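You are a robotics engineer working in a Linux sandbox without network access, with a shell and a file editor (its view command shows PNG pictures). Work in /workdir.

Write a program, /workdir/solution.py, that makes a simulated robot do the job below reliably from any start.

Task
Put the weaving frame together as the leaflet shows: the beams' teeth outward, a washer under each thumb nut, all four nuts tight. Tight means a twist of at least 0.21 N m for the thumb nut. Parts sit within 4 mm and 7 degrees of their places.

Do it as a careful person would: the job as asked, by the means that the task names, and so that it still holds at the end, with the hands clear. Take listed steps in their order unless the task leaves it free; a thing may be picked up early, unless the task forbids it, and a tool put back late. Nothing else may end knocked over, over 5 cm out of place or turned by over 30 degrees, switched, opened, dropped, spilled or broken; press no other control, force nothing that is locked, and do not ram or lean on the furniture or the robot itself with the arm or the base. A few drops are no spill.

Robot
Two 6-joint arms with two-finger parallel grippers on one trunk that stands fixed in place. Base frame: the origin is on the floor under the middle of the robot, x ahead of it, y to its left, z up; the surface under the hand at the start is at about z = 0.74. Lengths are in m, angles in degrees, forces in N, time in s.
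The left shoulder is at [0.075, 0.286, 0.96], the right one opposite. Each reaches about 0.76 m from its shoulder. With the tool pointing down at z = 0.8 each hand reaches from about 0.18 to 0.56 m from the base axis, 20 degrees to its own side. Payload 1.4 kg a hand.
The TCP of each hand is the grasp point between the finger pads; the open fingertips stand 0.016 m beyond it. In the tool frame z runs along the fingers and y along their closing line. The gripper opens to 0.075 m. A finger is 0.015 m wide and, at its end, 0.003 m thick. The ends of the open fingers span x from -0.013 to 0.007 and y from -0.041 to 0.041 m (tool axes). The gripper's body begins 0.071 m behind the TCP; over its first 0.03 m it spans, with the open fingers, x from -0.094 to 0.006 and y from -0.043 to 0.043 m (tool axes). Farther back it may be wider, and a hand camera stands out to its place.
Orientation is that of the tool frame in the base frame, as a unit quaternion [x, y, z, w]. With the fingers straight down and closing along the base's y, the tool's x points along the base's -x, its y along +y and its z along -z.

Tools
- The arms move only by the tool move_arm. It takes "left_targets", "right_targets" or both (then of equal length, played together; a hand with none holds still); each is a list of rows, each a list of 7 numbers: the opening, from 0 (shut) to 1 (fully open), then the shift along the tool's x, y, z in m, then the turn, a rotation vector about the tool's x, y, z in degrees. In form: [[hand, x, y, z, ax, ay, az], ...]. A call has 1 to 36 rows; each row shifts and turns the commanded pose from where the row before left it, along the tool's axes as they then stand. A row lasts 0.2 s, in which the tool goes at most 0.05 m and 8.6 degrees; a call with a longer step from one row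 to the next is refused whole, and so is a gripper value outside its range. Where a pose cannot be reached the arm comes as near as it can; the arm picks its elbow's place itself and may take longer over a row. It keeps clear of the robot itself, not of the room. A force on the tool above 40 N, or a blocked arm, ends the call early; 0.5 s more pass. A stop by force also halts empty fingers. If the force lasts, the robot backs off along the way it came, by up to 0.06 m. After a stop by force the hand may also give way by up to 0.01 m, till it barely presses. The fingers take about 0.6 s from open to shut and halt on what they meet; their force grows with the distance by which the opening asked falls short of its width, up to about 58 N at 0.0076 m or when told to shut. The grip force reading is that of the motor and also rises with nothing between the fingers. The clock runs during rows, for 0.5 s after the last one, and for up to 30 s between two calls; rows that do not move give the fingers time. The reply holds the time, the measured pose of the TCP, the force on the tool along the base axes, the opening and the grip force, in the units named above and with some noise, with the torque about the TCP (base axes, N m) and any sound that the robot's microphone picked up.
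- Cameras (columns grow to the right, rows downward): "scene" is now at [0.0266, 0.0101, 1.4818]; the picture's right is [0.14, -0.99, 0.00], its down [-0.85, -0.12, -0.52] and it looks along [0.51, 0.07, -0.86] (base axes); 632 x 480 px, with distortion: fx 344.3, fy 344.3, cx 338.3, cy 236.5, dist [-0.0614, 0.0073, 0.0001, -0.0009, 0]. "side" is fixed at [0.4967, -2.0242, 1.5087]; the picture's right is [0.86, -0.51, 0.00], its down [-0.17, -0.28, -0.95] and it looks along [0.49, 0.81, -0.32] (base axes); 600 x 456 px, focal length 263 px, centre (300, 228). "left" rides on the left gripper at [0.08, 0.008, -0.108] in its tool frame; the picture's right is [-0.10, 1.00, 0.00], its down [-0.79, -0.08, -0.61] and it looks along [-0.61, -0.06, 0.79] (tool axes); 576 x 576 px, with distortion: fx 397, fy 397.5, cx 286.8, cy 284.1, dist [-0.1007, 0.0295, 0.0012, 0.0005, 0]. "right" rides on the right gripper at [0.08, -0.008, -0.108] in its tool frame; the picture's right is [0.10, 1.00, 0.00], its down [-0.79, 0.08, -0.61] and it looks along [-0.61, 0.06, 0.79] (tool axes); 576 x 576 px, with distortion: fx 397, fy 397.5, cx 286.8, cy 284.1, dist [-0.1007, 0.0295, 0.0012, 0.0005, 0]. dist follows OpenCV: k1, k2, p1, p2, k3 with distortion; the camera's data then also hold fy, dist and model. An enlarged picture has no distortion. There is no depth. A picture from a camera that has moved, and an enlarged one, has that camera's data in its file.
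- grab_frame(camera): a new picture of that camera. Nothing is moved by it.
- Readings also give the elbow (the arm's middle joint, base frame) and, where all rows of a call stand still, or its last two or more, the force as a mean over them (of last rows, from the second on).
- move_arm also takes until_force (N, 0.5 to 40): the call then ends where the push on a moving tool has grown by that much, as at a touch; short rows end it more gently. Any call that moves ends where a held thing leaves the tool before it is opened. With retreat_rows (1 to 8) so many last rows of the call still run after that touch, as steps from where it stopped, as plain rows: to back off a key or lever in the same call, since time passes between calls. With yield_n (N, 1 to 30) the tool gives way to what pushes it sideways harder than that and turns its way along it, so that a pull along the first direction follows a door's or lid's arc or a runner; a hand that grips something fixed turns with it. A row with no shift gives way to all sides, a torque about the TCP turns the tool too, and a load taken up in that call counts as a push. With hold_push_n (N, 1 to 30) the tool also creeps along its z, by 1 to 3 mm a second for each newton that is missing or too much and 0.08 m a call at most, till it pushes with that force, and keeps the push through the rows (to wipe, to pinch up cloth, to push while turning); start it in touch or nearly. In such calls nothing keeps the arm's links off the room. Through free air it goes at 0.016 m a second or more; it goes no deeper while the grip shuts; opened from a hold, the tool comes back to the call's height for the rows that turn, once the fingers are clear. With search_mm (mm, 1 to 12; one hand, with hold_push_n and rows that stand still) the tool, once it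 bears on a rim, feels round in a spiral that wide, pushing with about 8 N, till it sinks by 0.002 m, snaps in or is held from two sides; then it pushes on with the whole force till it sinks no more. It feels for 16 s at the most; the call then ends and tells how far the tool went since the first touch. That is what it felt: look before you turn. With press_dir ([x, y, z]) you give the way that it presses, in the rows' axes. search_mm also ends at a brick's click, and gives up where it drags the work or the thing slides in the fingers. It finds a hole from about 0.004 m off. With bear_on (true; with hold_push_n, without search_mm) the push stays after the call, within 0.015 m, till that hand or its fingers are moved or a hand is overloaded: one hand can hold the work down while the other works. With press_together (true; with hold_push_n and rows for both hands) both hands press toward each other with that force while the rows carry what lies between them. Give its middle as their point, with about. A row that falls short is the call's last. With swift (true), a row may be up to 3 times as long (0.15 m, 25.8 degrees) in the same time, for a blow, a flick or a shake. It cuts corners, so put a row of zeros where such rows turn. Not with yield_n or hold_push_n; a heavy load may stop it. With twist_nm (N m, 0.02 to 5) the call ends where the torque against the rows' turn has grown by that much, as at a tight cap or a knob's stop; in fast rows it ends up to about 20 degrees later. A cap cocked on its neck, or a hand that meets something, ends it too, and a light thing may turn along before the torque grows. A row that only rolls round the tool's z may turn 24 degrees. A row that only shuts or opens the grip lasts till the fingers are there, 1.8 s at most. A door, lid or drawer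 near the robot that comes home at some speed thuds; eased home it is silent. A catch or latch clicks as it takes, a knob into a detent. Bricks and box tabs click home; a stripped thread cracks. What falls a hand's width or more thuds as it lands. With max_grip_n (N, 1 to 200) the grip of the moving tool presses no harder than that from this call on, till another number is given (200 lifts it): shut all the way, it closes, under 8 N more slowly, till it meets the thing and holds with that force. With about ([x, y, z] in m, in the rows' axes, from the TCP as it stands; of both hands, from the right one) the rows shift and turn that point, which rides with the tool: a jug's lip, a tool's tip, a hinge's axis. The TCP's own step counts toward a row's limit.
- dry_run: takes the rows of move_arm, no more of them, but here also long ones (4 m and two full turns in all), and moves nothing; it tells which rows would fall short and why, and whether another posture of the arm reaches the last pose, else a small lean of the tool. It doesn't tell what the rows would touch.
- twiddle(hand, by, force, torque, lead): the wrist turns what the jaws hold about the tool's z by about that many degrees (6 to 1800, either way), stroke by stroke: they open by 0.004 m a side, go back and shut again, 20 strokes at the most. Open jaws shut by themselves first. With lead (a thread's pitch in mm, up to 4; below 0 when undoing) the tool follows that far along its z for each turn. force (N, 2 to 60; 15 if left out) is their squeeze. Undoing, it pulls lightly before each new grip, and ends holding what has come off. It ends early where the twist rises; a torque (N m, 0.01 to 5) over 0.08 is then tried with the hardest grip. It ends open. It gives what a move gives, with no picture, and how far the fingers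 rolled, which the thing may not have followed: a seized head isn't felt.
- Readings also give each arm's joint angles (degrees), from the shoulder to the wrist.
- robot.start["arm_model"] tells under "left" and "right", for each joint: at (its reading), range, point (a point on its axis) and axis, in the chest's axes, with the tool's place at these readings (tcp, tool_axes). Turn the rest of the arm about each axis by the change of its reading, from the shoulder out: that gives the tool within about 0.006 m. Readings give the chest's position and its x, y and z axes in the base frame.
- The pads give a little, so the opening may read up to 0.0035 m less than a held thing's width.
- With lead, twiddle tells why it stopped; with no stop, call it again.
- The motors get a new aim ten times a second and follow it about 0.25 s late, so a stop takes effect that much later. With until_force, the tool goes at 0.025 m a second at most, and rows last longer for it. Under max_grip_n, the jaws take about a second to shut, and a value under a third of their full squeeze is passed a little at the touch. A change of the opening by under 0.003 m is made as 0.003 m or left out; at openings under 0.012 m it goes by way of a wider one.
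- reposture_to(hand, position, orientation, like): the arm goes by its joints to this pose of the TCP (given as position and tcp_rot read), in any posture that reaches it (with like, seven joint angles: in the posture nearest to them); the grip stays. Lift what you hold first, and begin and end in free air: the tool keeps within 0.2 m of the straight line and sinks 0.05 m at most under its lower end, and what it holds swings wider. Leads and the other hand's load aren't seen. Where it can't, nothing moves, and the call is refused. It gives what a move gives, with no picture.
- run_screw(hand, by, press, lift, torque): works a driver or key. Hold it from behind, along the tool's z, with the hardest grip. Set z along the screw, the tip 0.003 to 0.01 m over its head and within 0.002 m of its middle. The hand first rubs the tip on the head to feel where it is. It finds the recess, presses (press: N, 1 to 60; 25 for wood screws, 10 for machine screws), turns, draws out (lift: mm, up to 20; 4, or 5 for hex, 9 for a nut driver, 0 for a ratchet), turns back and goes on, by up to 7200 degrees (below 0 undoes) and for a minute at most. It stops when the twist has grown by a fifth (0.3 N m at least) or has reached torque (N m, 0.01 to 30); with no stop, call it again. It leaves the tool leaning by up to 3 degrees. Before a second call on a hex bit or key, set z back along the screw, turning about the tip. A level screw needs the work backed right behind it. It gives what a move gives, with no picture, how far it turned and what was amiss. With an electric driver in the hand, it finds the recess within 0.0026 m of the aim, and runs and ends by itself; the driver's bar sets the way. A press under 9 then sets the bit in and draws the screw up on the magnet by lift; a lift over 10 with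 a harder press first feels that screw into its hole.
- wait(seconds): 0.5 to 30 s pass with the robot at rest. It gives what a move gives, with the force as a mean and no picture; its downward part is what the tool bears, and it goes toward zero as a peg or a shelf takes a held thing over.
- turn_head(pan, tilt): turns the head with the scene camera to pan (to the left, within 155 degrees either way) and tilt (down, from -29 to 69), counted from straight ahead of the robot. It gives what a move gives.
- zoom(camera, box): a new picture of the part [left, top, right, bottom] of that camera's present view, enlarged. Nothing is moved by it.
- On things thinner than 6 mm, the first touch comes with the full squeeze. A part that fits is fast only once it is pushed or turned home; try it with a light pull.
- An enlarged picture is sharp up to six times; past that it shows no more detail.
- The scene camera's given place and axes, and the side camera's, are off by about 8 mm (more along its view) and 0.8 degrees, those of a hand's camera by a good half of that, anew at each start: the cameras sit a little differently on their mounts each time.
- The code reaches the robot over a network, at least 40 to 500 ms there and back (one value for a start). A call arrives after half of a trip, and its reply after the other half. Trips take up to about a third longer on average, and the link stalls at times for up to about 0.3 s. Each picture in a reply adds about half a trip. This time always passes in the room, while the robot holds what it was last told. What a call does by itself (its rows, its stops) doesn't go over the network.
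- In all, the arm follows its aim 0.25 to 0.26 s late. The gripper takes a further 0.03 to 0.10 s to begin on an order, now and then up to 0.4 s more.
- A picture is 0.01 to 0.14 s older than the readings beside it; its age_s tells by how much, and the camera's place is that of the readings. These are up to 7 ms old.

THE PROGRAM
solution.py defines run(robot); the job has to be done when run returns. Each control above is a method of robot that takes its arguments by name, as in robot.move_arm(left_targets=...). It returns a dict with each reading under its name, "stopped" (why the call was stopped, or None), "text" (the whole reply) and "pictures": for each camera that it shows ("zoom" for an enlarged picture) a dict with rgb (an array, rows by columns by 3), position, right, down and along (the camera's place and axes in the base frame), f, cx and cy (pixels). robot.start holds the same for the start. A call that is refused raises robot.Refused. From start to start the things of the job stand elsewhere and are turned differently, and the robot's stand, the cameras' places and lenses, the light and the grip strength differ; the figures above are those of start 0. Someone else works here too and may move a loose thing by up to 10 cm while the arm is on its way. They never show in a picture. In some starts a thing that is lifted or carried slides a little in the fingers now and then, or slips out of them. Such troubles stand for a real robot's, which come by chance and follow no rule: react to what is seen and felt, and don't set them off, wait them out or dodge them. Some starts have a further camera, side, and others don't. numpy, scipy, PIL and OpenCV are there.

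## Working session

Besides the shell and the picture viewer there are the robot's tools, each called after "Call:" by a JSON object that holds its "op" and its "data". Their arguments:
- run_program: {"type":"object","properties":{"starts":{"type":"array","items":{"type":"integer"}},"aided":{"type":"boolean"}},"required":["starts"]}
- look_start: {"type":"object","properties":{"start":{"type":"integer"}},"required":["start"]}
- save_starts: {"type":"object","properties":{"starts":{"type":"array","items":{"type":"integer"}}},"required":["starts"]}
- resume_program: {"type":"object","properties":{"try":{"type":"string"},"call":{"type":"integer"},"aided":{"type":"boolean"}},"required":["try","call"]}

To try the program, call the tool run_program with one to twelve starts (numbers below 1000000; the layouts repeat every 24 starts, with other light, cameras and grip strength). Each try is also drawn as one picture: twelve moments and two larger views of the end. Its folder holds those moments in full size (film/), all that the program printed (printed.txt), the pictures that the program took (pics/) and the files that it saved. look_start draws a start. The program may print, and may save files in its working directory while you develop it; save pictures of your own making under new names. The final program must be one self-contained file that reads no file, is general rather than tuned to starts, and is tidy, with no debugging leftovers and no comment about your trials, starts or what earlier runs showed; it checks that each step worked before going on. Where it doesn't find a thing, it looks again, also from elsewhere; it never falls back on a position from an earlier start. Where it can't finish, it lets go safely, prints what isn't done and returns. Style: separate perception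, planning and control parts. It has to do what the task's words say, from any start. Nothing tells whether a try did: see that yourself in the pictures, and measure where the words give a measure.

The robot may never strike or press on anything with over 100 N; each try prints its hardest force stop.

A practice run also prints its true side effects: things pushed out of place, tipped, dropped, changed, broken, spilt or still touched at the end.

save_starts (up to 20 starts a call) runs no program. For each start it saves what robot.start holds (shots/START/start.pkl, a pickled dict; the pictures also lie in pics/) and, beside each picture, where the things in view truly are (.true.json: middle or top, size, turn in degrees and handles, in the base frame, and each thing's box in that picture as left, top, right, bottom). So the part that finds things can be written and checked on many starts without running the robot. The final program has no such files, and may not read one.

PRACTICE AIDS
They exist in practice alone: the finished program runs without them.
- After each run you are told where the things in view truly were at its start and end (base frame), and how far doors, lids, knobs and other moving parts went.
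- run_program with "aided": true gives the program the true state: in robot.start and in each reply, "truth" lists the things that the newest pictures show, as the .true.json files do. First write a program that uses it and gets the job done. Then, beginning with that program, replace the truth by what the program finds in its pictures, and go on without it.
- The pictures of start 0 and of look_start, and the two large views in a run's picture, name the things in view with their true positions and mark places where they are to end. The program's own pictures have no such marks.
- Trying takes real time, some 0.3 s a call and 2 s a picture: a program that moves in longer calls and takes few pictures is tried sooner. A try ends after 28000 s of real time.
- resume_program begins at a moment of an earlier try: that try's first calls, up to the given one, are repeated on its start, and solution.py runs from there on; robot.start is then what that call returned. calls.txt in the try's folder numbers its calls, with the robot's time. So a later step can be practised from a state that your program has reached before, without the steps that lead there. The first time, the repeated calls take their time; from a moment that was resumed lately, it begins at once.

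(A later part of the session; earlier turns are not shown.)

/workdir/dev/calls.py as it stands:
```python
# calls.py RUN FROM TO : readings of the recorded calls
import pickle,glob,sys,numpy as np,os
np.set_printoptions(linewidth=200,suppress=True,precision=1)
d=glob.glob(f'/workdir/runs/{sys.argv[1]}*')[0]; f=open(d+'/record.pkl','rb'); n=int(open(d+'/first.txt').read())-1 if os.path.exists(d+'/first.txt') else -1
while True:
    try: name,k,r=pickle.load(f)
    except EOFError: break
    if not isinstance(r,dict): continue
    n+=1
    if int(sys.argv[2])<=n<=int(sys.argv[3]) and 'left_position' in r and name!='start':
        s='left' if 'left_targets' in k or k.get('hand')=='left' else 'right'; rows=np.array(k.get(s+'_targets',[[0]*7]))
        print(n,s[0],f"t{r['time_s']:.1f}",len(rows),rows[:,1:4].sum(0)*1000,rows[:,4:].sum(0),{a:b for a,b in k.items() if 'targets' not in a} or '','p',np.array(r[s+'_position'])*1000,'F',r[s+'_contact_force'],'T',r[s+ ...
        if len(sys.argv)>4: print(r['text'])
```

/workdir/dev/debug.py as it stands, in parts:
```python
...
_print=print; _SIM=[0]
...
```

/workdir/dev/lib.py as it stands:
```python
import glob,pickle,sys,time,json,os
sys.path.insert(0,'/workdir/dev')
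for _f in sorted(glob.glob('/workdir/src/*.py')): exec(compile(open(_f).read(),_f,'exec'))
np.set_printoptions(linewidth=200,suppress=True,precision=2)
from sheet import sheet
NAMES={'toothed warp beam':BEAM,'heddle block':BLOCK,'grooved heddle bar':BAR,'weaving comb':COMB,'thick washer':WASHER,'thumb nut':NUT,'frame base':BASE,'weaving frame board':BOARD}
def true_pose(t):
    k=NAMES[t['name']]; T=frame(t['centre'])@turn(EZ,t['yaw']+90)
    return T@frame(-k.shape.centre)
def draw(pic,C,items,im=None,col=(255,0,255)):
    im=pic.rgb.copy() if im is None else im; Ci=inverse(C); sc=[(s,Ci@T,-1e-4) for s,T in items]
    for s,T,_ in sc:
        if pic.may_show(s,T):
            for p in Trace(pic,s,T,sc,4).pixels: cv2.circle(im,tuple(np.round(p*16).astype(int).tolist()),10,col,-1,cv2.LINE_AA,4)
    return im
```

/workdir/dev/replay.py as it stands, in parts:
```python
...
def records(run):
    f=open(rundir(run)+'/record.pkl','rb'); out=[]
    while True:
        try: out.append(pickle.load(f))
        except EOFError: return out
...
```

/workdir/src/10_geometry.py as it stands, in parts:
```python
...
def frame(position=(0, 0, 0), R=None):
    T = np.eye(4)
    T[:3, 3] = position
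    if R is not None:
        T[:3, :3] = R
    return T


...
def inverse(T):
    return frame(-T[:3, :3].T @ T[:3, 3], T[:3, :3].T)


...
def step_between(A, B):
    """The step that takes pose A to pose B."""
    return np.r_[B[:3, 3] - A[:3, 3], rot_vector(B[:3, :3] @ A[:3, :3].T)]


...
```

```bash
cd /workdir; cat > /tmp/a.py <<'E'
exec(open('/workdir/dev/replay.py').read())
for run in ('032_start33','032_start26','032_start29','032_start56'):
    rec=records(run); last=None; ds=[]; c=0; mount={}
    st=rec[0][2]
    rd=lambda r,s: frame(r[s+'_position'],Rotation.from_quat(r[s+'_tcp_rot']).as_matrix())
    cam=lambda p: frame(p['position'],Rotation.from_matrix(np.c_[p['right'],p['down'],p['along']]).as_matrix())
    for s in ('left','right'): mount[s]=inverse(rd(st,s))@cam(st['pictures'][s])
    for n,k,r in rec[1:]:
        if not isinstance(r,dict): continue
        c+=1
        if n=='move_arm': last=r
        if n=='grab_frame' and k['camera']!='scene':
            s=k['camera']
            d=step_between(rd(last,s),cam(r['pictures'][s])@inverse(mount[s])); ds.append(np.linalg.norm(d[:3])*1000)
            if ds[-1]>1: _print(run,c,s,d[:3]*1000,np.degrees(d[3:]),r['pictures'][s].get('age_s'))
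    _print(run,len(ds),np.round(np.percentile(ds,[10,50,90,99]),2).tolist())
_print(r['text'] if 0 else [x for x in rec if x[0]=='grab_frame'][5][2]['text'])
E
python3 /tmp/a.py
```

```text
032_start33 17 left [-0.2 -0.8  0.9] [-0.1 -0.1 -0.1] 0.04
032_start33 19 left [0.3 1.1 0.7] [ 0.  -0.1 -0.1] 0.035
032_start33 21 left [-0.8 -0.7  0. ] [-0.1 -0.1  0. ] 0.026
032_start33 28 right [ 0.9 -0.2 -0.6] [-0.1 -0.  -0. ] 0.034
032_start33 32 right [ 0.9 -0.7  0.2] [-0.  -0.1 -0. ] 0.037
032_start33 46 left [-0.4  2.  -0.2] [-0. -0.  0.] 0.013
032_start33 48 left [-1.   1.8  0.4] [ 0.  -0.1  0.1] 0.022
032_start33 52 left [-0.6  1.8  0.3] [ 0.  -0.1 -0. ] 0.023
032_start33 55 left [-1.6 -0.9  0.4] [ 0.  -0.1  0. ] 0.02
032_start33 57 left [-1.7 -1.1  0.5] [-0.1 -0.1 -0.1] 0.042
032_start33 59 left [-1.6 -0.9  0.2] [-0. -0.  0.] 0.036
032_start33 62 left [-1.7 -0.8  0.5] [-0.1 -0.  -0.1] 0.038
032_start33 68 left [ 0.4 -0.1  0.9] [-0. -0.  0.] 0.044
032_start33 72 left [0.8 0.3 0.8] [ 0.1 -0.1 -0.1] 0.03
032_start33 83 right [-0.2  1.7  0. ] [ 0.  -0.1  0.1] 0.023
032_start33 85 right [-0.1  1.6 -0.1] [0.  0.1 0.1] 0.045
032_start33 87 right [-0.4  1.5 -0. ] [ 0.  -0.1  0.1] 0.022
032_start33 90 right [-0.2  1.5 -0.3] [ 0.  -0.1 -0. ] 0.019
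032_start33 106 left [0.2 0.5 1.1] [ 0.  -0.1  0. ] 0.043
032_start33 109 left [0.  0.3 1.2] [-0.  -0.2 -0. ] 0.025
032_start33 111 left [0.2 0.3 1.2] [ 0.  -0.  -0.1] 0.025
032_start33 113 left [0.7 0.6 1.1] [ 0.1 -0.2  0.1] 0.033
032_start33 121 left [0.2 0.3 1.2] [ 0.1 -0.1 -0. ] 0.038
032_start33 123 left [0.3 0.1 1.4] [-0.  -0.1 -0. ] 0.032
032_start33 125 left [ 0.4 -0.1  1. ] [-0. -0.  0.] 0.025
032_start33 127 left [ 0.4 -0.1  1.5] [ 0.1 -0.1 -0. ] 0.015
032_start33 129 left [0.1 0.4 1.1] [ 0.1 -0.1  0.1] 0.029
032_start33 136 right [ 0.8 -0.3 -0.6] [-0.1 -0.  -0.1] 0.021
032_start33 141 right [ 0.9 -0.3 -0.7] [-0.  0.  0.] 0.017
032_start33 144 right [ 1.  -0.1 -0.5] [-0.1 -0.   0.2] 0.034
032_start33 154 right [ 0.7 -0.3 -0.7] [-0.  -0.1 -0. ] 0.014
032_start33 161 right [ 0.7 -0.5 -0.7] [ 0. -0.  0.] 0.043
032_start33 163 right [ 1.8  0.4 -0.5] [-0.1 -0.   0. ] 0.021
032_start33 165 right [ 1.7  0.1 -0.3] [-0.1 -0.1  0. ] 0.02
032_start33 168 right [ 1.9  0.3 -0.2] [ 0.1 -0.1  0. ] 0.018
032_start33 171 right [ 1.7  0.3 -0.2] [ 0.1 -0.1  0. ] 0.043
032_start33 189 left [0.4 0.5 0.8] [-0. -0.  0.] 0.039
032_start33 196 left [ 0.1 -0.4  1.1] [ 0.1 -0.1  0. ] 0.039
032_start33 207 right [ 1.7 -0.  -0.2] [-0.1 -0.   0. ] 0.013
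032_start33 209 right [ 1.3  0.2 -0.7] [-0.  -0.   0.1] 0.045
032_start33 212 right [ 2.  -0.1 -0.1] [ 0.  -0.1  0. ] 0.043
032_start33 215 right [ 1.8 -0.2 -0.5] [-0.  -0.1  0. ] 0.028
032_start33 217 right [2.3 0.9 0.3] [ 0.1 -0.1  0. ] 0.016
032_start33 219 right [ 2.1  0.7 -0.1] [-0.1  0.  -0. ] 0.024
032_start33 221 right [ 2.1  0.7 -0.1] [ 0.  -0.   0.1] 0.031
032_start33 223 right [ 2.   0.8 -0.3] [-0. -0.  0.] 0.013
032_start33 225 right [2.6 0.5 0.3] [-0.  -0.1 -0. ] 0.02
032_start33 227 right [ 1.9  0.5 -0.1] [ 0.  -0.1  0.1] 0.02
032_start33 229 right [ 1.9  0.6 -0.1] [ 0.  -0.1  0.1] 0.021
032_start33 232 right [ 2.1  0.8 -0.1] [ 0.1 -0.1  0. ] 0.03
032_start33 234 right [ 1.2  0.  -0.9] [-0.1 -0.   0. ] 0.02
032_start33 236 right [ 1.2 -0.2 -0.9] [-0.  0.  0.] 0.035
032_start33 239 right [ 1.4  0.  -0.9] [-0.1 -0.1 -0. ] 0.034
032_start33 242 right [ 1.  -0.4 -0.4] [0. 0. 0.] 0.037
032_start33 244 right [ 0.6 -0.3 -1. ] [-0. -0.  0.] 0.042
032_start33 248 right [ 0.7 -0.4 -0.6] [ 0.  -0.   0.1] 0.026
032_start33 250 right [ 0.6 -0.5 -1.3] [-0.1  0.  -0. ] 0.021
032_start33 259 right [1.8 1.2 1.6] [ 0.5 -0.3 -0.1] 0.045
032_start33 293 right [ 0.6 -0.5 -0.7] [0.  0.1 0.1] 0.019
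032_start33 298 right [ 0.  -0.4 -1.1] [-0.  0.  0.] 0.015
032_start33 303 left [-1.1 -0.9  1.2] [ 0.  -0.1 -0. ] 0.024
032_start33 305 left [-1.4 -1.   1. ] [-0.1 -0.1 -0. ] 0.042
032_start33 307 left [-0.9 -1.1  1. ] [-0.1 -0.2  0. ] 0.017
032_start33 310 left [-1.  -1.   1.6] [-0.  -0.1 -0. ] 0.044
032_start33 312 left [0.2 0.7 0.8] [ 0.  -0.1  0. ] 0.026
032_start33 314 left [0.1 0.5 1. ] [ 0.  -0.1 -0. ] 0.038
032_start33 318 left [0.4 0.7 1.2] [ 0.1 -0.1 -0.1] 0.031
032_start33 321 left [0.1 0.5 1.2] [ 0. -0. -0.] 0.027
032_start33 325 right [ 1.7 -0.2 -0.3] [-0.  0.  0.] 0.018
032_start33 327 right [ 1.6 -0.2 -0. ] [ 0.  0. -0.] 0.013
032_start33 330 right [ 1.7 -0.1 -0.3] [ 0.  -0.1  0. ] 0.042
032_start33 333 right [ 1.6 -0.3 -0.4] [-0.  -0.2 -0.1] 0.026
032_start33 335 right [ 1.8  0.1 -0.4] [-0.  -0.1  0. ] 0.015
032_start33 337 right [ 1.9 -0.4 -0.6] [-0.   0.1  0.1] 0.014
032_start33 339 right [ 1.5  0.1 -0.3] [-0.  -0.1  0. ] 0.026
032_start33 341 right [ 1.7  0.1 -0.5] [ 0.  0. -0.] 0.021
032_start33 343 right [ 1.6 -0.2  0. ] [-0.  -0.1 -0. ] 0.017
032_start33 346 right [ 2.  -0.3  0.2] [-0.  -0.1  0. ] 0.029
032_start33 348 right [ 0.8  0.1 -0.7] [-0.   0.  -0.1] 0.023
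032_start33 350 right [ 1.2  0.1 -0.8] [ 0.  -0.  -0.1] 0.037
032_start33 355 right [ 1.1 -0.2 -1. ] [-0.  -0.1  0.1] 0.03
032_start33 358 right [ 1.   0.2 -0.8] [-0.1 -0.1  0. ] 0.023
032_start33 360 right [ 1.1 -0.3 -0.9] [-0.  0.  0.] 0.022
032_start33 364 right [ 0.8 -0.4 -0.9] [-0.1 -0.  -0.1] 0.042
032_start33 366 right [ 1.  -0.3 -0.9] [0.  0.  0.1] 0.013
032_start33 368 right [ 1.  -0.2 -0.6] [-0.1  0.1  0. ] 0.026
032_start33 377 left [0.1 1.8 0.1] [ 0. -0. -0.] 0.017
032_start33 381 left [-0.2  1.7  0.1] [ 0.1 -0.  -0. ] 0.029
032_start33 384 left [-0.4  1.7 -0. ] [-0.1  0.  -0. ] 0.029
032_start33 387 left [0.1 1.1 0.2] [ 0. -0. -0.] 0.026
032_start33 391 left [0.3 1.5 0.6] [-0.  0.  0.] 0.017
032_start33 394 left [-0.1  1.2  0.2] [-0.  -0.   0.1] 0.037
032_start33 396 left [0.1 1.8 0. ] [ 0.1 -0.  -0. ] 0.044
032_start33 403 left [0.5 1.3 0.5] [ 0. -0.  0.] 0.017
032_start33 412 right [ 1.9  0.6 -0.3] [ 0.1 -0.   0.1] 0.016
032_start33 416 right [ 1.9  0.6 -0.5] [ 0. -0. -0.] 0.035
032_start33 419 right [ 1.8  0.6 -0.4] [ 0.  -0.1  0. ] 0.022
032_start33 422 right [ 1.8  0.8 -0.5] [-0.1 -0.1  0.2] 0.044
032_start33 426 right [ 1.8  0.8 -0.3] [ 0.  -0.1 -0. ] 0.026
032_start33 428 right [ 1.9  0.9 -0.3] [ 0.1 -0.2 -0. ] 0.041
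032_start33 451 right [ 0.7 -1.3 -0.4] [-0.1  0.2 -0.1] 0.041
032_start33 461 right [ 1.1 -0.3 -1. ] [-0.1  0.1  0.1] 0.028
032_start33 465 right [ 1.1  0.  -0.7] [ 0. -0.  0.] 0.039
032_start33 469 right [ 1.3 -0.2 -0.5] [-0.1 -0.   0.1] 0.016
032_start33 474 right [ 0.3 -0.7 -1.7] [-0.1  0.1 -0. ] 0.024
032_start33 479 right [ 1.1 -0.  -1. ] [-0.  -0.1  0.1] 0.045
032_start33 502 right [ 0.9 -0.1 -0.6] [-0. -0.  0.] 0.039
032_start33 506 right [ 0.9 -0.4 -0.3] [-0.  -0.2  0. ] 0.021
032_start33 509 right [ 0.5 -0.3 -0.9] [-0.1  0.1 -0. ] 0.017
032_start33 550 left [0.4 1.1 1.1] [ 0. -0. -0.] 0.04
032_start33 553 left [0.5 0.8 1.2] [ 0.1 -0.1 -0. ] 0.041
032_start33 556 left [0.3 1.  1.1] [0.  0.  0.1] 0.041
032_start33 559 left [0.4 0.8 1.2] [ 0.1 -0.1  0. ] 0.014
032_start33 562 left [0.5 0.8 1.5] [-0.  -0.  -0.1] 0.031
032_start33 565 left [0.5 1.  1.3] [-0.  -0.1  0.2] 0.019
032_start33 568 left [0.4 0.9 1. ] [ 0.  -0.1  0. ] 0.041
032_start33 570 left [0.2 0.9 0.8] [ 0.1 -0.  -0.1] 0.033
032_start33 581 left [-0.4 -0.8  1.1] [ 0.1 -0.1  0. ] 0.03
032_start33 594 right [ 0.9 -0.1 -0.7] [ 0.  -0.1  0.1] 0.023
032_start33 596 right [ 0.6  0.  -0.9] [ 0.  -0.1 -0.1] 0.038
032_start33 611 right [-0.  -0.8 -1.2] [-0.1 -0.1 -0. ] 0.036
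032_start33 614 right [ 1.7 -0.1 -0.6] [-0.1 -0.   0. ] 0.044
032_start33 616 right [ 1.4  0.  -0.8] [-0.  -0.1  0.1] 0.019
032_start33 618 right [ 1.7 -0.2 -0.5] [-0.1  0.   0. ] 0.035
032_start33 621 right [ 1.5  0.  -0.9] [-0.  -0.1 -0.1] 0.037
032_start33 637 left [-0.8  2.2  0.4] [ 0. -0. -0.] 0.029
032_start33 639 left [-0.8  1.8  0.5] [ 0.1  0.  -0. ] 0.028
032_start33 641 left [-0.9  2.2  0.6] [ 0.1  0.1 -0.1] 0.022
032_start33 644 left [-0.9  2.2  0.8] [-0.  0.  0.] 0.043
032_start33 669 right [ 0.2  0.1 -4. ] [-0.  -0.   0.1] 0.018
032_start33 683 right [-0.2 -0.4 -0.9] [ 0.  -0.1  0. ] 0.015
032_start33 227 [0.57, 1.11, 1.99, 2.61]
032_start26 19 left [-0.2 -1.2  0.8] [ 0.1  0.  -0. ] 0.031
032_start26 23 left [-0.6 -1.3 -0.3] [0. 0. 0.] 0.051
032_start26 34 right [0.6 1.1 0.1] [-0.   0.1  0.1] 0.043
032_start26 50 left [ 0.1 -0.1  1.2] [-0.1  0.1 -0.1] 0.051
032_start26 56 left [ 0.5 -0.   1.2] [-0.1  0.1 -0.1] 0.041
032_start26 63 left [ 0.3 -0.4  1. ] [-0.1  0.1 -0.2] 0.053
032_start26 75 left [-1.5  0.5 -0.4] [ 0.1 -0.1 -0.1] 0.029
032_start26 77 left [-1.9  1.  -0.1] [-0.1 -0.1  0. ] 0.053
032_start26 81 left [-1.4  0.8  0.1] [-0.2 -0.1 -0. ] 0.024
032_start26 84 left [-1.  -1.5 -0.2] [ 0.   0.1 -0. ] 0.053
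032_start26 86 left [-1.2 -1.5 -0.1] [ 0.   0.1 -0.1] 0.027
032_start26 89 left [-1.2 -1.2 -0.2] [ 0.   0.  -0.1] 0.053
032_start26 92 left [-0.8 -1.6 -0.1] [ 0.1 -0.  -0.1] 0.021
032_start26 116 right [ 0.6  1.  -0.1] [-0.   0.1  0.1] 0.042
032_start26 118 right [0.8 1.3 0.3] [ 0.  0. -0.] 0.029
032_start26 121 right [0.6 1.2 0. ] [-0.   0.1 -0. ] 0.038
032_start26 124 right [1.3 1.4 0.5] [ 0.  -0.1 -0.1] 0.034
032_start26 126 right [0.6 1.4 0.1] [-0.1 -0.  -0. ] 0.032
032_start26 128 right [0.3 1.4 0.2] [-0.1 -0.   0. ] 0.028
032_start26 130 right [0.6 1.4 0.1] [-0.1  0.1 -0. ] 0.03
032_start26 132 right [0.5 1.4 0. ] [-0.  0. -0.] 0.018
032_start26 134 right [0.6 1.8 0.1] [-0.1  0.1 -0.1] 0.023
032_start26 137 right [0.9 1.3 0.5] [-0.  -0.1 -0.1] 0.03
032_start26 152 right [1.  1.2 0.3] [-0. -0. -0.] 0.027
032_start26 154 right [0.9 0.9 0.4] [ 0.  -0.1 -0. ] 0.027
032_start26 157 right [0.7 1.2 0.5] [-0.   0.1  0. ] 0.022
032_start26 160 right [ 0.7  1.2 -0. ] [-0.   0.1 -0. ] 0.025
032_start26 164 right [1.3 1.1 1.2] [ 0.1 -0.1  0. ] 0.043
032_start26 166 right [0.8 0.8 0.1] [-0. -0.  0.] 0.04
032_start26 168 right [0.7 0.7 0.3] [-0.1  0.   0. ] 0.036
032_start26 173 right [ 1.   1.2 -0. ] [-0.1 -0.  -0. ] 0.048
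032_start26 175 right [ 0.8  0.9 -0. ] [-0.   0.1 -0. ] 0.017
032_start26 178 right [0.9 1.5 0.2] [-0.1  0.1 -0. ] 0.016
032_start26 181 right [ 0.7  1.2 -0. ] [-0.1 -0.  -0.1] 0.046
032_start26 196 right [0.9 0.9 0.3] [0.  0.1 0. ] 0.045
032_start26 198 right [0.7 1.  0.2] [-0. -0. -0.] 0.049
032_start26 201 right [1.2 1.2 0.1] [ 0.1  0.  -0. ] 0.048
032_start26 204 right [1.  1.2 0.2] [-0.1  0.1 -0. ] 0.028
032_start26 234 right [-0.3  0.8 -0.7] [0.1 0.1 0. ] 0.035
032_start26 238 right [-0.7  0.8  0.1] [-0.  -0.1 -0.1] 0.027
032_start26 240 right [-0.6  0.7  0.5] [ 0.  -0.1 -0.1] 0.035
032_start26 261 right [0.9 0.7 0.4] [0.  0.1 0.1] 0.029
032_start26 282 right [0.7 1.4 0.1] [-0.1 -0.  -0. ] 0.03
032_start26 284 right [0.5 1.6 0.1] [-0.1  0.1  0. ] 0.036
032_start26 286 right [0.6 1.5 0. ] [-0.2  0.1 -0. ] 0.038
032_start26 288 right [0.4 1.4 0.2] [-0.2  0.  -0. ] 0.029
032_start26 290 right [0.5 1.5 0.1] [-0.1 -0.   0. ] 0.047
032_start26 293 right [0.6 1.7 0.2] [-0.1 -0.   0.1] 0.032
032_start26 295 right [0.6 1.1 0.2] [0.  0.1 0. ] 0.046
032_start26 297 right [0.8 1.1 0.4] [-0.1  0.   0. ] 0.03
032_start26 300 right [0.8 1.  0. ] [-0.1  0.1 -0.1] 0.02
032_start26 303 right [1.2 1.2 0.2] [-0.1 -0.  -0.1] 0.025
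032_start26 305 right [ 1.   0.5 -0.1] [-0.   0.1  0. ] 0.042
032_start26 307 right [0.6 0.7 0.5] [ 0.  0. -0.] 0.03
032_start26 309 right [1.1 0.3 0.2] [-0.  -0.   0.1] 0.023
032_start26 361 left [-1.2 -1.6 -0.3] [ 0.1  0.1 -0.1] 0.027
032_start26 411 left [-0.8 -1.3 -0.1] [ 0.1  0.  -0.1] 0.043
032_start26 422 right [0.8 1.2 0.5] [-0.1 -0.1  0. ] 0.025
032_start26 425 right [0.6 1.  0.2] [ 0.   0.  -0.1] 0.03
032_start26 428 right [0.9 1.  0.3] [0.  0.  0.2] 0.031
032_start26 431 right [1.3 1.  0.5] [-0.   0.   0.2] 0.044
032_start26 434 right [0.9 1.1 0.5] [-0.1 -0.1 -0. ] 0.033
032_start26 437 right [1.  1.2 0.2] [-0.  0.  0.] 0.034
032_start26 456 right [0.8 0.9 0.3] [ 0.1 -0.   0. ] 0.022
032_start26 466 right [0.8 0.6 0.3] [ 0.1 -0.1 -0.1] 0.039
032_start26 469 right [ 0.2  0.9 -0.6] [-0.1 -0.1  0.1] 0.021
032_start26 472 right [0.5 1.  0.4] [0.1 0.1 0.1] 0.029
032_start26 476 right [0.8 0.9 0.3] [-0.   0.1 -0.1] 0.042
032_start26 482 right [0.8 0.9 0.2] [-0.  0.  0.] 0.038
032_start26 527 right [-0.7  0.7  0.3] [-0.  -0.1 -0.1] 0.027
032_start26 530 right [-0.1  1.2  0.2] [ 0.  -0.1  0.1] 0.021
032_start26 562 left [ 0.2 -1.2  0.6] [-0.2 -0.1 -0.1] 0.026
032_start26 200 [0.3, 0.77, 1.57, 1.98]
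032_start29 19 left [-0.5 -1.1  0.3] [-0.1 -0.1 -0.1] 0.042
032_start29 21 left [-0.4  1.5  0.7] [0.1 0.  0.1] 0.036
032_start29 23 left [-1.1 -1.3  0.1] [-0.2  0.1  0.1] 0.054
032_start29 81 left [-0.7  2.5 -0.6] [0.2 0.2 0.1] 0.04
032_start29 83 left [-1.1  1.8  0. ] [0.2 0.1 0.1] 0.036
032_start29 87 left [-0.9  1.7 -0.3] [0.2 0.2 0. ] 0.047
032_start29 90 left [-2.1 -1.   0.1] [-0.3  0.  -0. ] 0.051
032_start29 92 left [-2.3 -0.9 -0.2] [-0.2  0.1 -0. ] 0.04
032_start29 94 left [-2.4 -1.2  0.2] [-0.3  0.1  0.1] 0.028
032_start29 97 left [-2.2 -1.   0.2] [-0.3  0.1  0.1] 0.05
032_start29 118 left [-1.7 -1.3  1. ] [-0.2  0.1 -0. ] 0.035
032_start29 123 left [-2.  -1.3  1.3] [-0.3  0.1  0. ] 0.056
032_start29 126 left [-1.9 -1.5  1. ] [-0.3  0.   0.1] 0.046
032_start29 129 left [-1.9 -1.3  0.9] [-0.3  0.1  0. ] 0.04
032_start29 146 left [-1.6 -1.2  1.5] [-0.3  0.1  0. ] 0.048
032_start29 149 left [-1.4 -1.   1.3] [-0.2  0.1  0. ] 0.043
032_start29 152 left [-1.7 -1.1  1.2] [-0.2 -0.   0. ] 0.038
032_start29 155 left [-1.5 -1.5  1.1] [-0.3  0.1 -0. ] 0.03
032_start29 157 left [0.1 0.2 1.1] [ 0.  -0.1  0. ] 0.046
032_start29 159 left [0.5 0.5 1.1] [ 0.  -0.1  0.1] 0.041
032_start29 166 left [0.1 0.  1.4] [ 0.  -0.1  0. ] 0.039
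032_start29 176 right [1.  0.4 0. ] [0.1 0.3 0. ] 0.025
032_start29 180 right [ 1.   0.6 -0.1] [ 0.1  0.3 -0.1] 0.02
032_start29 186 right [1.  0.7 0.2] [ 0.1  0.2 -0. ] 0.046
032_start29 189 right [ 1.1  0.5 -0. ] [ 0.2  0.2 -0.1] 0.043
032_start29 198 right [-0.7  0.8 -0.2] [-0.1  0.  -0.1] 0.039
032_start29 204 right [1.2 1.2 0.4] [ 0.1  0.3 -0. ] 0.029
032_start29 206 right [1.3 1.  0.3] [-0.   0.3 -0.1] 0.031
032_start29 209 right [ 1.3  1.2 -0.3] [ 0.   0.3 -0. ] 0.033
032_start29 212 right [ 0.9  1.  -0.1] [0.  0.4 0. ] 0.03
032_start29 225 left [-2.8 -0.8  0.6] [-0.2  0.3  0. ] 0.029
032_start29 227 left [-2.9 -0.7  0.3] [-0.2  0.2 -0. ] 0.028
032_start29 230 left [-2.7 -0.9  0.5] [-0.3  0.2 -0.1] 0.034
032_start29 233 left [-3.  -0.8  0.4] [-0.3  0.2  0. ] 0.045
032_start29 235 left [-2.6 -0.8  0.1] [-0.4  0.2  0.1] 0.054
032_start29 237 left [-2.4 -1.   0.3] [-0.3  0.2 -0. ] 0.053
032_start29 239 left [-2.7 -1.   0.3] [-0.2  0.2 -0.1] 0.053
032_start29 241 left [-2.9 -0.9  0.2] [-0.3  0.2  0. ] 0.044
032_start29 243 left [-2.7 -0.9  0.4] [-0.4  0.2  0. ] 0.034
032_start29 245 left [-2.5 -1.   0.4] [-0.3  0.2 -0.1] 0.026
032_start29 247 left [-2.4 -0.8  0.5] [-0.3  0.1 -0. ] 0.029
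032_start29 250 left [-2.5 -0.7  0.1] [-0.2  0.1  0. ] 0.046
032_start29 252 left [-0.7 -1.3  0.4] [-0.2 -0.1 -0. ] 0.047
032_start29 254 left [-1.1 -0.7  0.2] [-0.2 -0.1  0.1] 0.023
032_start29 258 left [-0.8 -1.2  0.2] [-0.2 -0.   0.1] 0.054
032_start29 261 left [-0.6 -1.2  0.6] [-0.2 -0.   0.1] 0.055
032_start29 263 left [-2.7 -0.9  0.2] [-0.3  0.2  0.1] 0.045
032_start29 265 left [-2.8 -0.9 -0.1] [-0.2  0.3  0.1] 0.023
032_start29 267 left [-2.8 -0.8  0.1] [-0.4  0.2 -0. ] 0.036
032_start29 269 left [-2.6 -0.9  0.3] [-0.4  0.3 -0. ] 0.038
032_start29 271 left [-2.9 -0.7  0.3] [-0.3  0.2 -0. ] 0.041
032_start29 274 left [-2.8 -0.8  0.1] [-0.2  0.2  0. ] 0.048
032_start29 288 left [-0.9 -1.3  0.8] [-0.2 -0.   0. ] 0.051
032_start29 290 left [-0.9 -1.3  1.1] [-0.2 -0.   0. ] 0.035
032_start29 292 left [-1.  -1.3  1. ] [-0.2  0.  -0.1] 0.046
032_start29 294 left [-0.8 -0.9  0.8] [-0.2 -0.1  0.1] 0.026
032_start29 297 left [-0.8 -1.   0.8] [-0.2  0.   0. ] 0.023
032_start29 299 left [-3.  -0.9  0.5] [-0.3  0.2  0. ] 0.037
032_start29 301 left [-2.9 -0.9  0.5] [-0.2  0.3  0. ] 0.053
032_start29 304 left [-2.6 -0.7  0.5] [-0.2  0.2  0.1] 0.055
032_start29 307 left [-2.8 -0.6  0.2] [-0.3  0.3  0.1] 0.039
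032_start29 309 left [-1.2 -0.8 -0.2] [-0.2  0.  -0.1] 0.052
032_start29 311 left [-1.9 -1.1  0.2] [-0.3  0.  -0.1] 0.039
032_start29 313 left [-1.2 -1.2  0.9] [-0.4  0.1  0. ] 0.052
032_start29 315 left [-1.9 -1.3  0.3] [-0.3  0.1 -0. ] 0.046
032_start29 317 left [-1.9 -1.4 -0.2] [-0.3 -0.  -0.1] 0.026
032_start29 319 left [-1.9 -1.1  0.2] [-0.3  0.1  0.1] 0.04
032_start29 321 left [-1.8 -1.2  0.3] [-0.2  0.1 -0. ] 0.031
032_start29 324 left [-1.8 -1.2 -0.1] [-0.2  0.1  0. ] 0.055
032_start29 362 right [ 1.2  0.2 -0.4] [0.2 0.3 0. ] 0.03
032_start29 366 right [ 1.5  0.2 -0.5] [ 0.1  0.2 -0. ] 0.044
032_start29 372 right [1.5 0.4 0.1] [ 0.2  0.2 -0.1] 0.035
032_start29 378 right [1.4 0.3 0.1] [0.1 0.2 0.1] 0.022
032_start29 383 right [ 1.1  0.  -0.5] [ 0.1  0.1 -0. ] 0.05
032_start29 388 right [ 1.1  0.7 -0.6] [0.  0.2 0.1] 0.049
032_start29 391 right [1.4 0.2 0. ] [0.1 0.2 0.1] 0.03
032_start29 393 right [1.3 0.5 0.4] [ 0.2  0.1 -0. ] 0.051
032_start29 423 right [ 0.8  0.1 -0.6] [0. 0. 0.] 0.04
032_start29 434 right [ 1.3  0.6 -0.3] [ 0.1  0.2 -0. ] 0.042
032_start29 438 right [1.1 0.7 0.1] [ 0.2  0.3 -0. ] 0.022
032_start29 441 right [1.3 0.6 0.6] [0.1 0.3 0. ] 0.047
032_start29 445 right [0.8 0.9 0. ] [0.2 0.4 0.2] 0.049
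032_start29 448 right [1.2 0.8 0.2] [ 0.1  0.2 -0. ] 0.032
032_start29 450 right [1.1 0.7 0. ] [-0.   0.2  0. ] 0.038
032_start29 452 right [ 1.1  0.6 -0.3] [ 0.1  0.2 -0. ] 0.049
032_start29 481 right [ 1.   0.5 -0. ] [0.  0.3 0.1] 0.039
032_start29 502 left [-0.7  0.8 -0.7] [ 0.1 -0.   0.2] 0.045
032_start29 504 left [0.2 0.7 0.9] [ 0. -0. -0.] 0.046
032_start29 517 left [-1.9 -1.3  0.2] [-0.3 -0.  -0. ] 0.032
032_start29 527 left [-0.6  1.8  0.1] [0.2 0.2 0. ] 0.053
032_start29 530 left [-0.5  1.5  0.2] [ 0.1  0.1 -0. ] 0.047
032_start29 533 left [-0.9  1.6  0.1] [0.2 0.1 0.2] 0.044
032_start29 536 left [-0.6  1.8  0.1] [0.2 0.2 0.1] 0.04
032_start29 539 left [-0.4  1.6 -0.1] [0.2 0.1 0.1] 0.032
032_start29 541 left [-0.8  1.5 -0.1] [0.2 0.2 0. ] 0.033
032_start29 543 left [-0.9  1.9  0.4] [0.3 0.  0.2] 0.043
032_start29 572 left [-0.1 -0.4  0.9] [-0.1 -0.2  0. ] 0.055
032_start29 574 left [-0.  -0.4  1. ] [-0.1 -0.   0.1] 0.054
032_start29 589 left [-2.3 -1.4  1. ] [-0.3  0.2 -0. ] 0.055
032_start29 591 left [-2.3 -1.6  0.6] [-0.2  0.2 -0. ] 0.03
032_start29 593 left [-2.3 -1.2  1.2] [-0.3  0.1 -0. ] 0.051
032_start29 595 left [-2.1 -1.2  1.6] [-0.2  0.2 -0. ] 0.029
032_start29 598 left [-2.2 -1.2  1.2] [-0.3  0.2  0. ] 0.039
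032_start29 615 right [1.2 0.6 0. ] [ 0.2  0.2 -0.1] 0.02
032_start29 617 right [ 1.3  0.6 -0.2] [0.1 0.2 0.1] 0.044
032_start29 619 right [ 1.4  0.6 -0.4] [ 0.1  0.2 -0.1] 0.023
032_start29 621 right [ 1.2  0.5 -0.4] [0.  0.2 0. ] 0.024
032_start29 624 right [ 1.   0.5 -0.4] [0.  0.2 0. ] 0.028
032_start29 628 left [-0.3  1.1  0.2] [0.1 0.  0. ] 0.047
032_start29 630 left [-0.4  1.3  0.3] [0.2 0.1 0.1] 0.043
032_start29 634 left [-0.1  1.2 -0.1] [0.1 0.1 0. ] 0.05
032_start29 641 left [-0.2  1.4  0.2] [0.2 0.1 0.1] 0.042
032_start29 644 left [-0.1  1.2  0.5] [ 0.2  0.1 -0. ] 0.041
032_start29 663 right [-0.5 -0.3 -1.5] [0.1 0.2 0. ] 0.038
032_start29 672 right [ 1.2  1.1 -0.2] [-0.   0.3 -0. ] 0.049
032_start29 674 right [1.2 1.  0.1] [ 0.1  0.3 -0. ] 0.028
032_start29 678 right [1.1 1.3 0.5] [ 0.1  0.3 -0. ] 0.044
032_start29 684 left [0.4 0.4 0.9] [ 0.  -0.   0.1] 0.046
032_start29 696 left [-2.  -1.1  0.6] [-0.3  0.1 -0. ] 0.043
032_start29 698 left [-2.3 -1.1  0.3] [-0.3  0.1 -0.1] 0.031
032_start29 700 left [-2.2 -1.4  0.2] [-0.3  0.2 -0.1] 0.051
032_start29 702 left [-2.4 -1.3  0.2] [-0.3  0.1  0. ] 0.053
032_start29 704 left [-2.4 -1.4  0.2] [-0.3  0.2 -0. ] 0.043
032_start29 707 left [-1.8 -1.3  0.3] [-0.3  0.2  0.1] 0.051
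032_start29 220 [0.41, 1.24, 2.73, 3.07]
032_start56 21 left [ 1.1  0.1 -0.2] [-0. -0.  0.] 0.039
032_start56 35 right [-0.3 -1.5  0.5] [-0.   0.1  0.1] 0.054
032_start56 87 left [1.1 0.3 0.3] [-0.1 -0.  -0. ] 0.054
032_start56 89 left [1.  0.4 0.1] [ 0.  -0.1  0. ] 0.056
032_start56 93 left [1.6 0.2 0.2] [-0. -0. -0.] 0.043
032_start56 96 left [0.1 2.1 0.1] [-0.   0.1 -0. ] 0.037
032_start56 98 left [-0.2  1.7  0.1] [ 0.  0. -0.] 0.043
032_start56 101 left [-0.6  1.2 -0. ] [0.  0.1 0. ] 0.045
032_start56 104 left [-0.2  1.4 -0.1] [0.  0.1 0. ] 0.038
032_start56 125 left [-0.7  1.3 -0.9] [-0.   0.1 -0.1] 0.038
032_start56 128 left [-0.8  0.8 -0.3] [-0.1  0.  -0. ] 0.026
032_start56 131 left [-0.2  1.1 -0.3] [-0.1 -0.  -0.1] 0.024
032_start56 146 left [-0.5  0.9  0.1] [ 0.   0.1 -0.1] 0.051
032_start56 172 left [0.5 1.8 0.1] [-0.   0.1  0.1] 0.054
032_start56 174 left [0.3 2.2 0.2] [-0.  0.  0.] 0.033
032_start56 176 left [0.1 2.1 0.1] [0.  0.2 0. ] 0.035
032_start56 179 left [0.3 2.  0.2] [-0.  -0.1  0. ] 0.026
032_start56 182 left [ 0.7  2.1 -0.1] [-0.1  0.   0. ] 0.028
032_start56 184 left [0.5 1.8 0. ] [ 0.   0.1 -0. ] 0.048
032_start56 186 left [0.3 1.9 0.2] [0.  0.1 0. ] 0.044
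032_start56 188 left [ 0.2  1.8 -0.4] [-0.   0.1 -0. ] 0.028
032_start56 190 left [ 0.4  1.7 -0. ] [0.  0.1 0. ] 0.046
032_start56 192 left [ 0.5  2.7 -0.5] [ 0.1  0.  -0.1] 0.04
032_start56 195 left [0.3 2.1 0.3] [ 0.   0.  -0.1] 0.04
032_start56 199 right [-0.4 -1.2  0. ] [0.1 0.2 0.1] 0.049
032_start56 201 right [-0.3 -0.8 -1.2] [0.1 0.1 0.1] 0.029
032_start56 204 right [-0.6 -1.6  0.1] [ 0.   0.1 -0. ] 0.047
032_start56 207 right [-0.3 -1.1 -0.2] [-0.1  0.1  0.1] 0.054
032_start56 235 right [-0.5 -1.6 -0. ] [0.  0.1 0. ] 0.034
032_start56 237 right [-0.3 -1.5 -0.3] [-0.1  0.1  0.1] 0.046
032_start56 241 right [-0.6 -1.5  0.2] [0.1 0.1 0. ] 0.055
032_start56 245 left [-0.4  1.  -0.2] [-0.   0.1 -0.1] 0.055
032_start56 257 left [-0.4  0.9 -1. ] [0.1 0.1 0.1] 0.042
032_start56 266 left [ 0.   2.  -0.1] [-0.1  0.1 -0.1] 0.049
032_start56 268 left [ 0.1  1.9 -0.1] [-0.  -0.1  0. ] 0.044
032_start56 270 left [-0.   1.8  0.3] [-0.1  0.   0. ] 0.027
032_start56 273 left [0.1 1.6 0.3] [-0.  0. -0.] 0.03
032_start56 275 left [-0.4  0.9  0.2] [0. 0. 0.] 0.029
032_start56 277 left [-0.3  1.2 -0. ] [ 0.   0.  -0.1] 0.03
032_start56 279 left [-0.2  1.2  0.3] [-0.   0.1 -0. ] 0.032
032_start56 281 left [-0.7  1.2 -0.2] [-0.   0.   0.1] 0.027
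032_start56 283 left [-0.7  1.1 -0.1] [-0.   0.1 -0. ] 0.048
032_start56 285 left [-0.4  1.3 -0.2] [-0.   0.1 -0.1] 0.053
032_start56 287 left [-0.3  1.4  0. ] [-0.1  0.1 -0.1] 0.039
032_start56 289 left [-0.4  0.9 -0.3] [ 0.   0.1 -0.1] 0.037
032_start56 292 left [-0.5  1.3 -0.2] [-0.   0.1 -0.1] 0.046
032_start56 300 left [-0.5  0.9  0. ] [-0. -0. -0.] 0.04
032_start56 303 left [-0.2  1.  -0.2] [0.  0.1 0. ] 0.043
032_start56 320 right [-0.3 -0.9  0.4] [0.  0.  0.1] 0.049
032_start56 325 right [-0.5 -0.9 -0.2] [-0.   0.1  0.1] 0.029
032_start56 328 right [-0.6 -0.8  0.2] [0.1 0.1 0. ] 0.038
032_start56 342 right [1.4 0.2 0.1] [ 0.  -0.1  0.1] 0.026
032_start56 346 right [1.7 0.5 0.5] [-0.1 -0.1  0.1] 0.029
032_start56 349 right [1.5 0.2 0. ] [-0.1 -0.1  0.1] 0.035
032_start56 351 right [-0.4 -1.3 -0.5] [-0.1  0.1  0. ] 0.041
032_start56 353 right [ 0.1 -1.3 -0.5] [ 0.1 -0.   0. ] 0.052
032_start56 355 right [-0.5 -1.1 -0.8] [-0.   0.   0.1] 0.03
032_start56 357 right [-0.2 -1.  -0.8] [ 0.1 -0.   0.1] 0.055
032_start56 359 right [-0.7 -0.9 -0.4] [0.  0.  0.1] 0.046
032_start56 361 right [-0.5 -1.  -1.4] [0.  0.  0.1] 0.025
032_start56 363 right [-0.3 -1.6 -1.8] [-0.2  0.1  0.1] 0.033
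032_start56 365 right [-0.4 -1.2 -0.4] [0.  0.  0.1] 0.032
032_start56 368 right [-0.5 -1.3 -0.8] [0.  0.1 0.1] 0.037
032_start56 370 right [-0.4 -1.4 -0.2] [-0.   0.2  0.2] 0.053
032_start56 416 right [-0.4 -2.  -1.2] [-0.1  0.2  0. ] 0.045
032_start56 420 right [-0.  -1.4 -0.2] [-0.  -0.   0.1] 0.039
032_start56 424 right [-0.1 -1.5 -0.2] [-0.1  0.1  0.1] 0.04
032_start56 428 right [-0.4 -1.5 -1. ] [-0.   0.1  0. ] 0.031
032_start56 431 right [-0.1 -1.5 -0.1] [-0.   0.1  0.1] 0.027
032_start56 435 right [ 0.5 -1.4 -0.3] [ 0.  -0.   0.1] 0.038
032_start56 437 right [ 0.  -1.1 -0.2] [0.  0.1 0.1] 0.046
032_start56 461 right [-0.6 -1.7 -1.2] [-0.   0.1  0. ] 0.038
032_start56 471 left [ 1.4 -0.  -0.1] [-0.1  0.1 -0. ] 0.04
032_start56 474 left [ 1.4  0.1 -0.1] [-0.   0.   0.1] 0.031
032_start56 477 left [ 1.3  0.7 -0. ] [-0.1  0.   0.1] 0.041
032_start56 480 left [ 1.1  0.2 -0.2] [-0.1  0.1 -0.1] 0.028
032_start56 483 left [ 1.1 -0.  -0. ] [-0.2  0.1 -0. ] 0.041
032_start56 486 left [ 1.   0.8 -0.5] [ 0.1  0.1 -0. ] 0.049
032_start56 496 left [ 1.  -0.2 -0.2] [-0.1 -0.   0. ] 0.028
032_start56 507 right [ 0.9 -1.5  0.3] [-0.1  0.1  0. ] 0.046
032_start56 510 right [ 1.  -1.9  0.4] [-0.1  0.1  0. ] 0.044
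032_start56 513 right [ 1.1 -1.4  0.3] [0.  0.1 0. ] 0.029
032_start56 516 right [ 1.  -1.5 -0.2] [-0.   0.1  0.2] 0.051
032_start56 519 right [ 1.  -1.4  0.5] [0.  0.  0.1] 0.025
032_start56 521 right [ 1.4 -2.1 -0.2] [-0.1  0.2  0.1] 0.053
032_start56 524 right [ 0.5 -2.2 -0.6] [-0.1  0.2  0.1] 0.037
032_start56 566 right [ 0.2 -1.5  0.3] [0.  0.2 0. ] 0.048
032_start56 583 left [ 0.6 -0.2 -1.1] [-0.   0.1 -0. ] 0.037
032_start56 601 right [1.1 0.1 0.7] [-0.1 -0.1 -0. ] 0.047
032_start56 603 right [ 0.9 -0.2  0.7] [-0.  0.  0.] 0.043
032_start56 606 right [ 1.  -0.1  0.6] [-0.  -0.1 -0. ] 0.048
032_start56 609 right [ 1.4 -0.1  0.7] [-0.1 -0.   0.1] 0.048
032_start56 611 right [-0.2 -1.4 -0.8] [0.1 0.  0.1] 0.044
032_start56 613 right [-0.1 -1.3 -0.4] [-0.1  0.   0.1] 0.054
032_start56 615 right [-0.3 -1.5 -0.7] [-0.  -0.   0.2] 0.055
032_start56 617 right [-0.  -1.4 -0.5] [-0.1  0.   0.1] 0.039
032_start56 619 right [-0.2 -1.2 -0.6] [-0.1  0.   0.2] 0.023
032_start56 645 right [0.9 0.4 0.9] [ 0.1 -0.   0. ] 0.043
032_start56 650 right [-0.1 -1.3 -0.5] [-0.1  0.   0.1] 0.043
032_start56 652 right [ 0.2 -1.3 -0.6] [-0.   0.1  0.1] 0.034
032_start56 654 right [-0.2 -1.2 -0.6] [-0.   0.1  0. ] 0.031
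032_start56 656 right [-0.2 -1.2 -1.4] [-0.1  0.1  0.1] 0.023
032_start56 658 right [ 0.1 -1.7 -0.9] [-0. -0.  0.] 0.052
032_start56 660 right [-0.3 -1.3 -0.7] [-0.   0.1  0.2] 0.045
032_start56 662 right [-0.2 -1.5 -1. ] [-0.1  0.1  0.1] 0.037
032_start56 664 right [-0.  -1.4 -0.7] [-0.1  0.   0. ] 0.04
032_start56 666 right [-0.2 -1.1 -0.5] [-0. -0. -0.] 0.046
032_start56 668 right [ 0.2 -1.3 -0.7] [0.1 0.1 0.1] 0.027
032_start56 670 right [-0.3 -1.4 -0.7] [0. 0. 0.] 0.041
032_start56 672 right [-0.  -1.1 -0.8] [ 0.  -0.   0.1] 0.027
032_start56 674 right [-0.2 -1.5 -0.5] [0.  0.1 0.2] 0.052
032_start56 676 right [-0.1 -1.1 -0.9] [0.1 0.1 0. ] 0.029
032_start56 678 right [ 0.1 -1.4 -0.5] [-0.   0.1  0.1] 0.044
032_start56 680 right [ 0.1 -1.1 -0.5] [0.  0.1 0.1] 0.052
032_start56 682 right [ 0.3 -1.  -0.7] [ 0. -0.  0.] 0.048
032_start56 684 right [ 0.3 -1.  -0.7] [0.  0.1 0. ] 0.031
032_start56 707 right [0.2 0.1 1. ] [ 0.  0. -0.] 0.044
032_start56 712 right [ 0.2 -1.1 -0.5] [-0.  0.  0.] 0.045
032_start56 714 right [ 0.1 -1.2 -0.4] [0.1 0.  0.1] 0.034
032_start56 718 right [-0.4 -1.1 -0.7] [0.  0.  0.1] 0.024
032_start56 720 right [-0.2 -1.5 -0.7] [0.  0.2 0.2] 0.054
032_start56 723 right [-0.1 -1.5 -0.3] [0.  0.  0.1] 0.028
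032_start56 770 left [ 0.4  0.5 -0.8] [ 0.1  0.1 -0. ] 0.052
032_start56 789 right [ 2.   0.2 -0.4] [-0.1 -0.   0.1] 0.023
032_start56 791 right [ 1.7 -0.3  0.5] [-0.1 -0.1  0. ] 0.048
032_start56 799 right [1.3 0.3 0.6] [-0.1 -0.1  0.1] 0.034
032_start56 802 right [1.4 0.3 0.3] [-0.1 -0.1  0. ] 0.048
032_start56 805 right [-0.5 -1.8 -0. ] [-0.   0.1  0.1] 0.037
032_start56 807 right [-0.1 -1.6  0.3] [-0.   0.1  0. ] 0.043
032_start56 811 right [-0.  -1.3  0.3] [0.1 0.1 0.1] 0.026
032_start56 265 [0.26, 0.95, 1.79, 2.34]
taken
```

```bash
cd /workdir; sed -n 291,303p runs/032_start56/log.txt | cut -c1-130; python3 dev/calls.py 032_start56 737 748 | cut -c1-150; python3 - <<'E'
import cv2,numpy as np
ims=[cv2.resize(cv2.imread(f'runs/032_start56/look{n:03d}.jpg')[0:440,190:390],(300,660),interpolation=cv2.INTER_CUBIC) for n in (234,235,236,237,238)]
cv2.imwrite('pics/s.png',np.hstack(ims))
E
```

```text
[723] r229 0.51/968 b0.7/643 t 0.5/0.1 m 1.04 d 0.7/0.3
[723] MOVE left bar from [404.5 550.6 759.7] cost 0.0 lean 0 w 0.022 to 0 t=3897
[727] l230 0.48/343 b0.0/0 t 2.2/0.2 m 0.73 d 1.5/0.4
[729] l231 0.46/343 b0.0/0 t 1.0/0.0 m 0.7 d 0.8/0.2
[732] l232 0.47/315 b0.0/0 t 0.7/0.1 m 0.77 d 2.3/0.0
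[734] l233 0.44/319 b0.0/0 t 0.3/0.0 m 0.73 d 0.4/0.1
[737] l234 0.51/227 b0.0/0 t 0.3/0.0 m 0.75 d 0.2/0.6
[739] l235 0.44/957 b0.7/814 t 0.4/0.2 m 0.85 d 1.5/3.1 P [-0.1 -0.8 35.2] 3.4
[741] l236 0.45/911 b0.7/781 t 0.1/0.1 m 0.8 d 1.4/0.7 P [-0.6  0.5 17.2] 0.8
[743] l237 0.48/882 b0.8/755 t 1.0/0.4 m 0.7 d 1.3/6.3 P [-0.9 -0.2 11.1] 6.2
[745] l238 0.43/862 b0.6/757 t 1.3/0.2 m 0.65 d 0.4/5.3 P [ 1.4  0.2 11.5] 5.4
[747] l239 0.46/832 b0.7/756 t 1.8/0.3 m 0.45 d 0.0/0.0 P [-0.5 -0.2 11.6] 0.1
[747] SETBACK Looking again: the bar is not in the fingers as it was. check_load<enter<seat<carry<fill<work sim 1532 real 3969
738 l t1514.5 21 [  25.6 -416.4  -41.7] [2.5 0.7 1.2]  p [415.  135.1 839.4] F [1.1, 0.2, -0.3] T [-0.02, 0.02, -0.02] o 0.0206 39.9 
740 l t1517.1 4 [ 0.8  1.1 18.5] [ 0.5 -3.3 -0.1]  p [414.1 136.5 822.6] F [1.3, -0.1, 2.0] T [0.05, -0.11, 0.0] o 0.0206 40.0 
742 l t1520.6 9 [0.4 0.2 8.4] [-0.3  0.8 -0.1]  p [414.5 136.1 816.1] F [-0.1, 0.4, 3.1] T [0.04, -0.09, -0.02] o 0.0206 40.2 
744 l t1526.6 21 [-2.8  0.  -1.1] [-0.5  6.3 -0. ]  p [417.8 136.3 816.9] F [2.3, -1.5, 4.5] T [0.05, -0.18, -0.07] o 0.0206 39.6 
746 l t1532.0 18 [-0.3  0.1  0.6] [-0.3  5.3 -0.2]  p [416.2 135.8 817.3] F [0.1, -0.6, 1.6] T [-0.04, -0.01, 0.03] o 0.0206 40.2 
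748 l t1535.3 8 [  6.   -0.6 -43.1] [ 0.4 -0.1 -0.1]  p [417.8 136.4 856.5] F [-0.7, 0.4, -1.5] T [0.04, -0.02, -0.03] o 0.0206 39.5 
```

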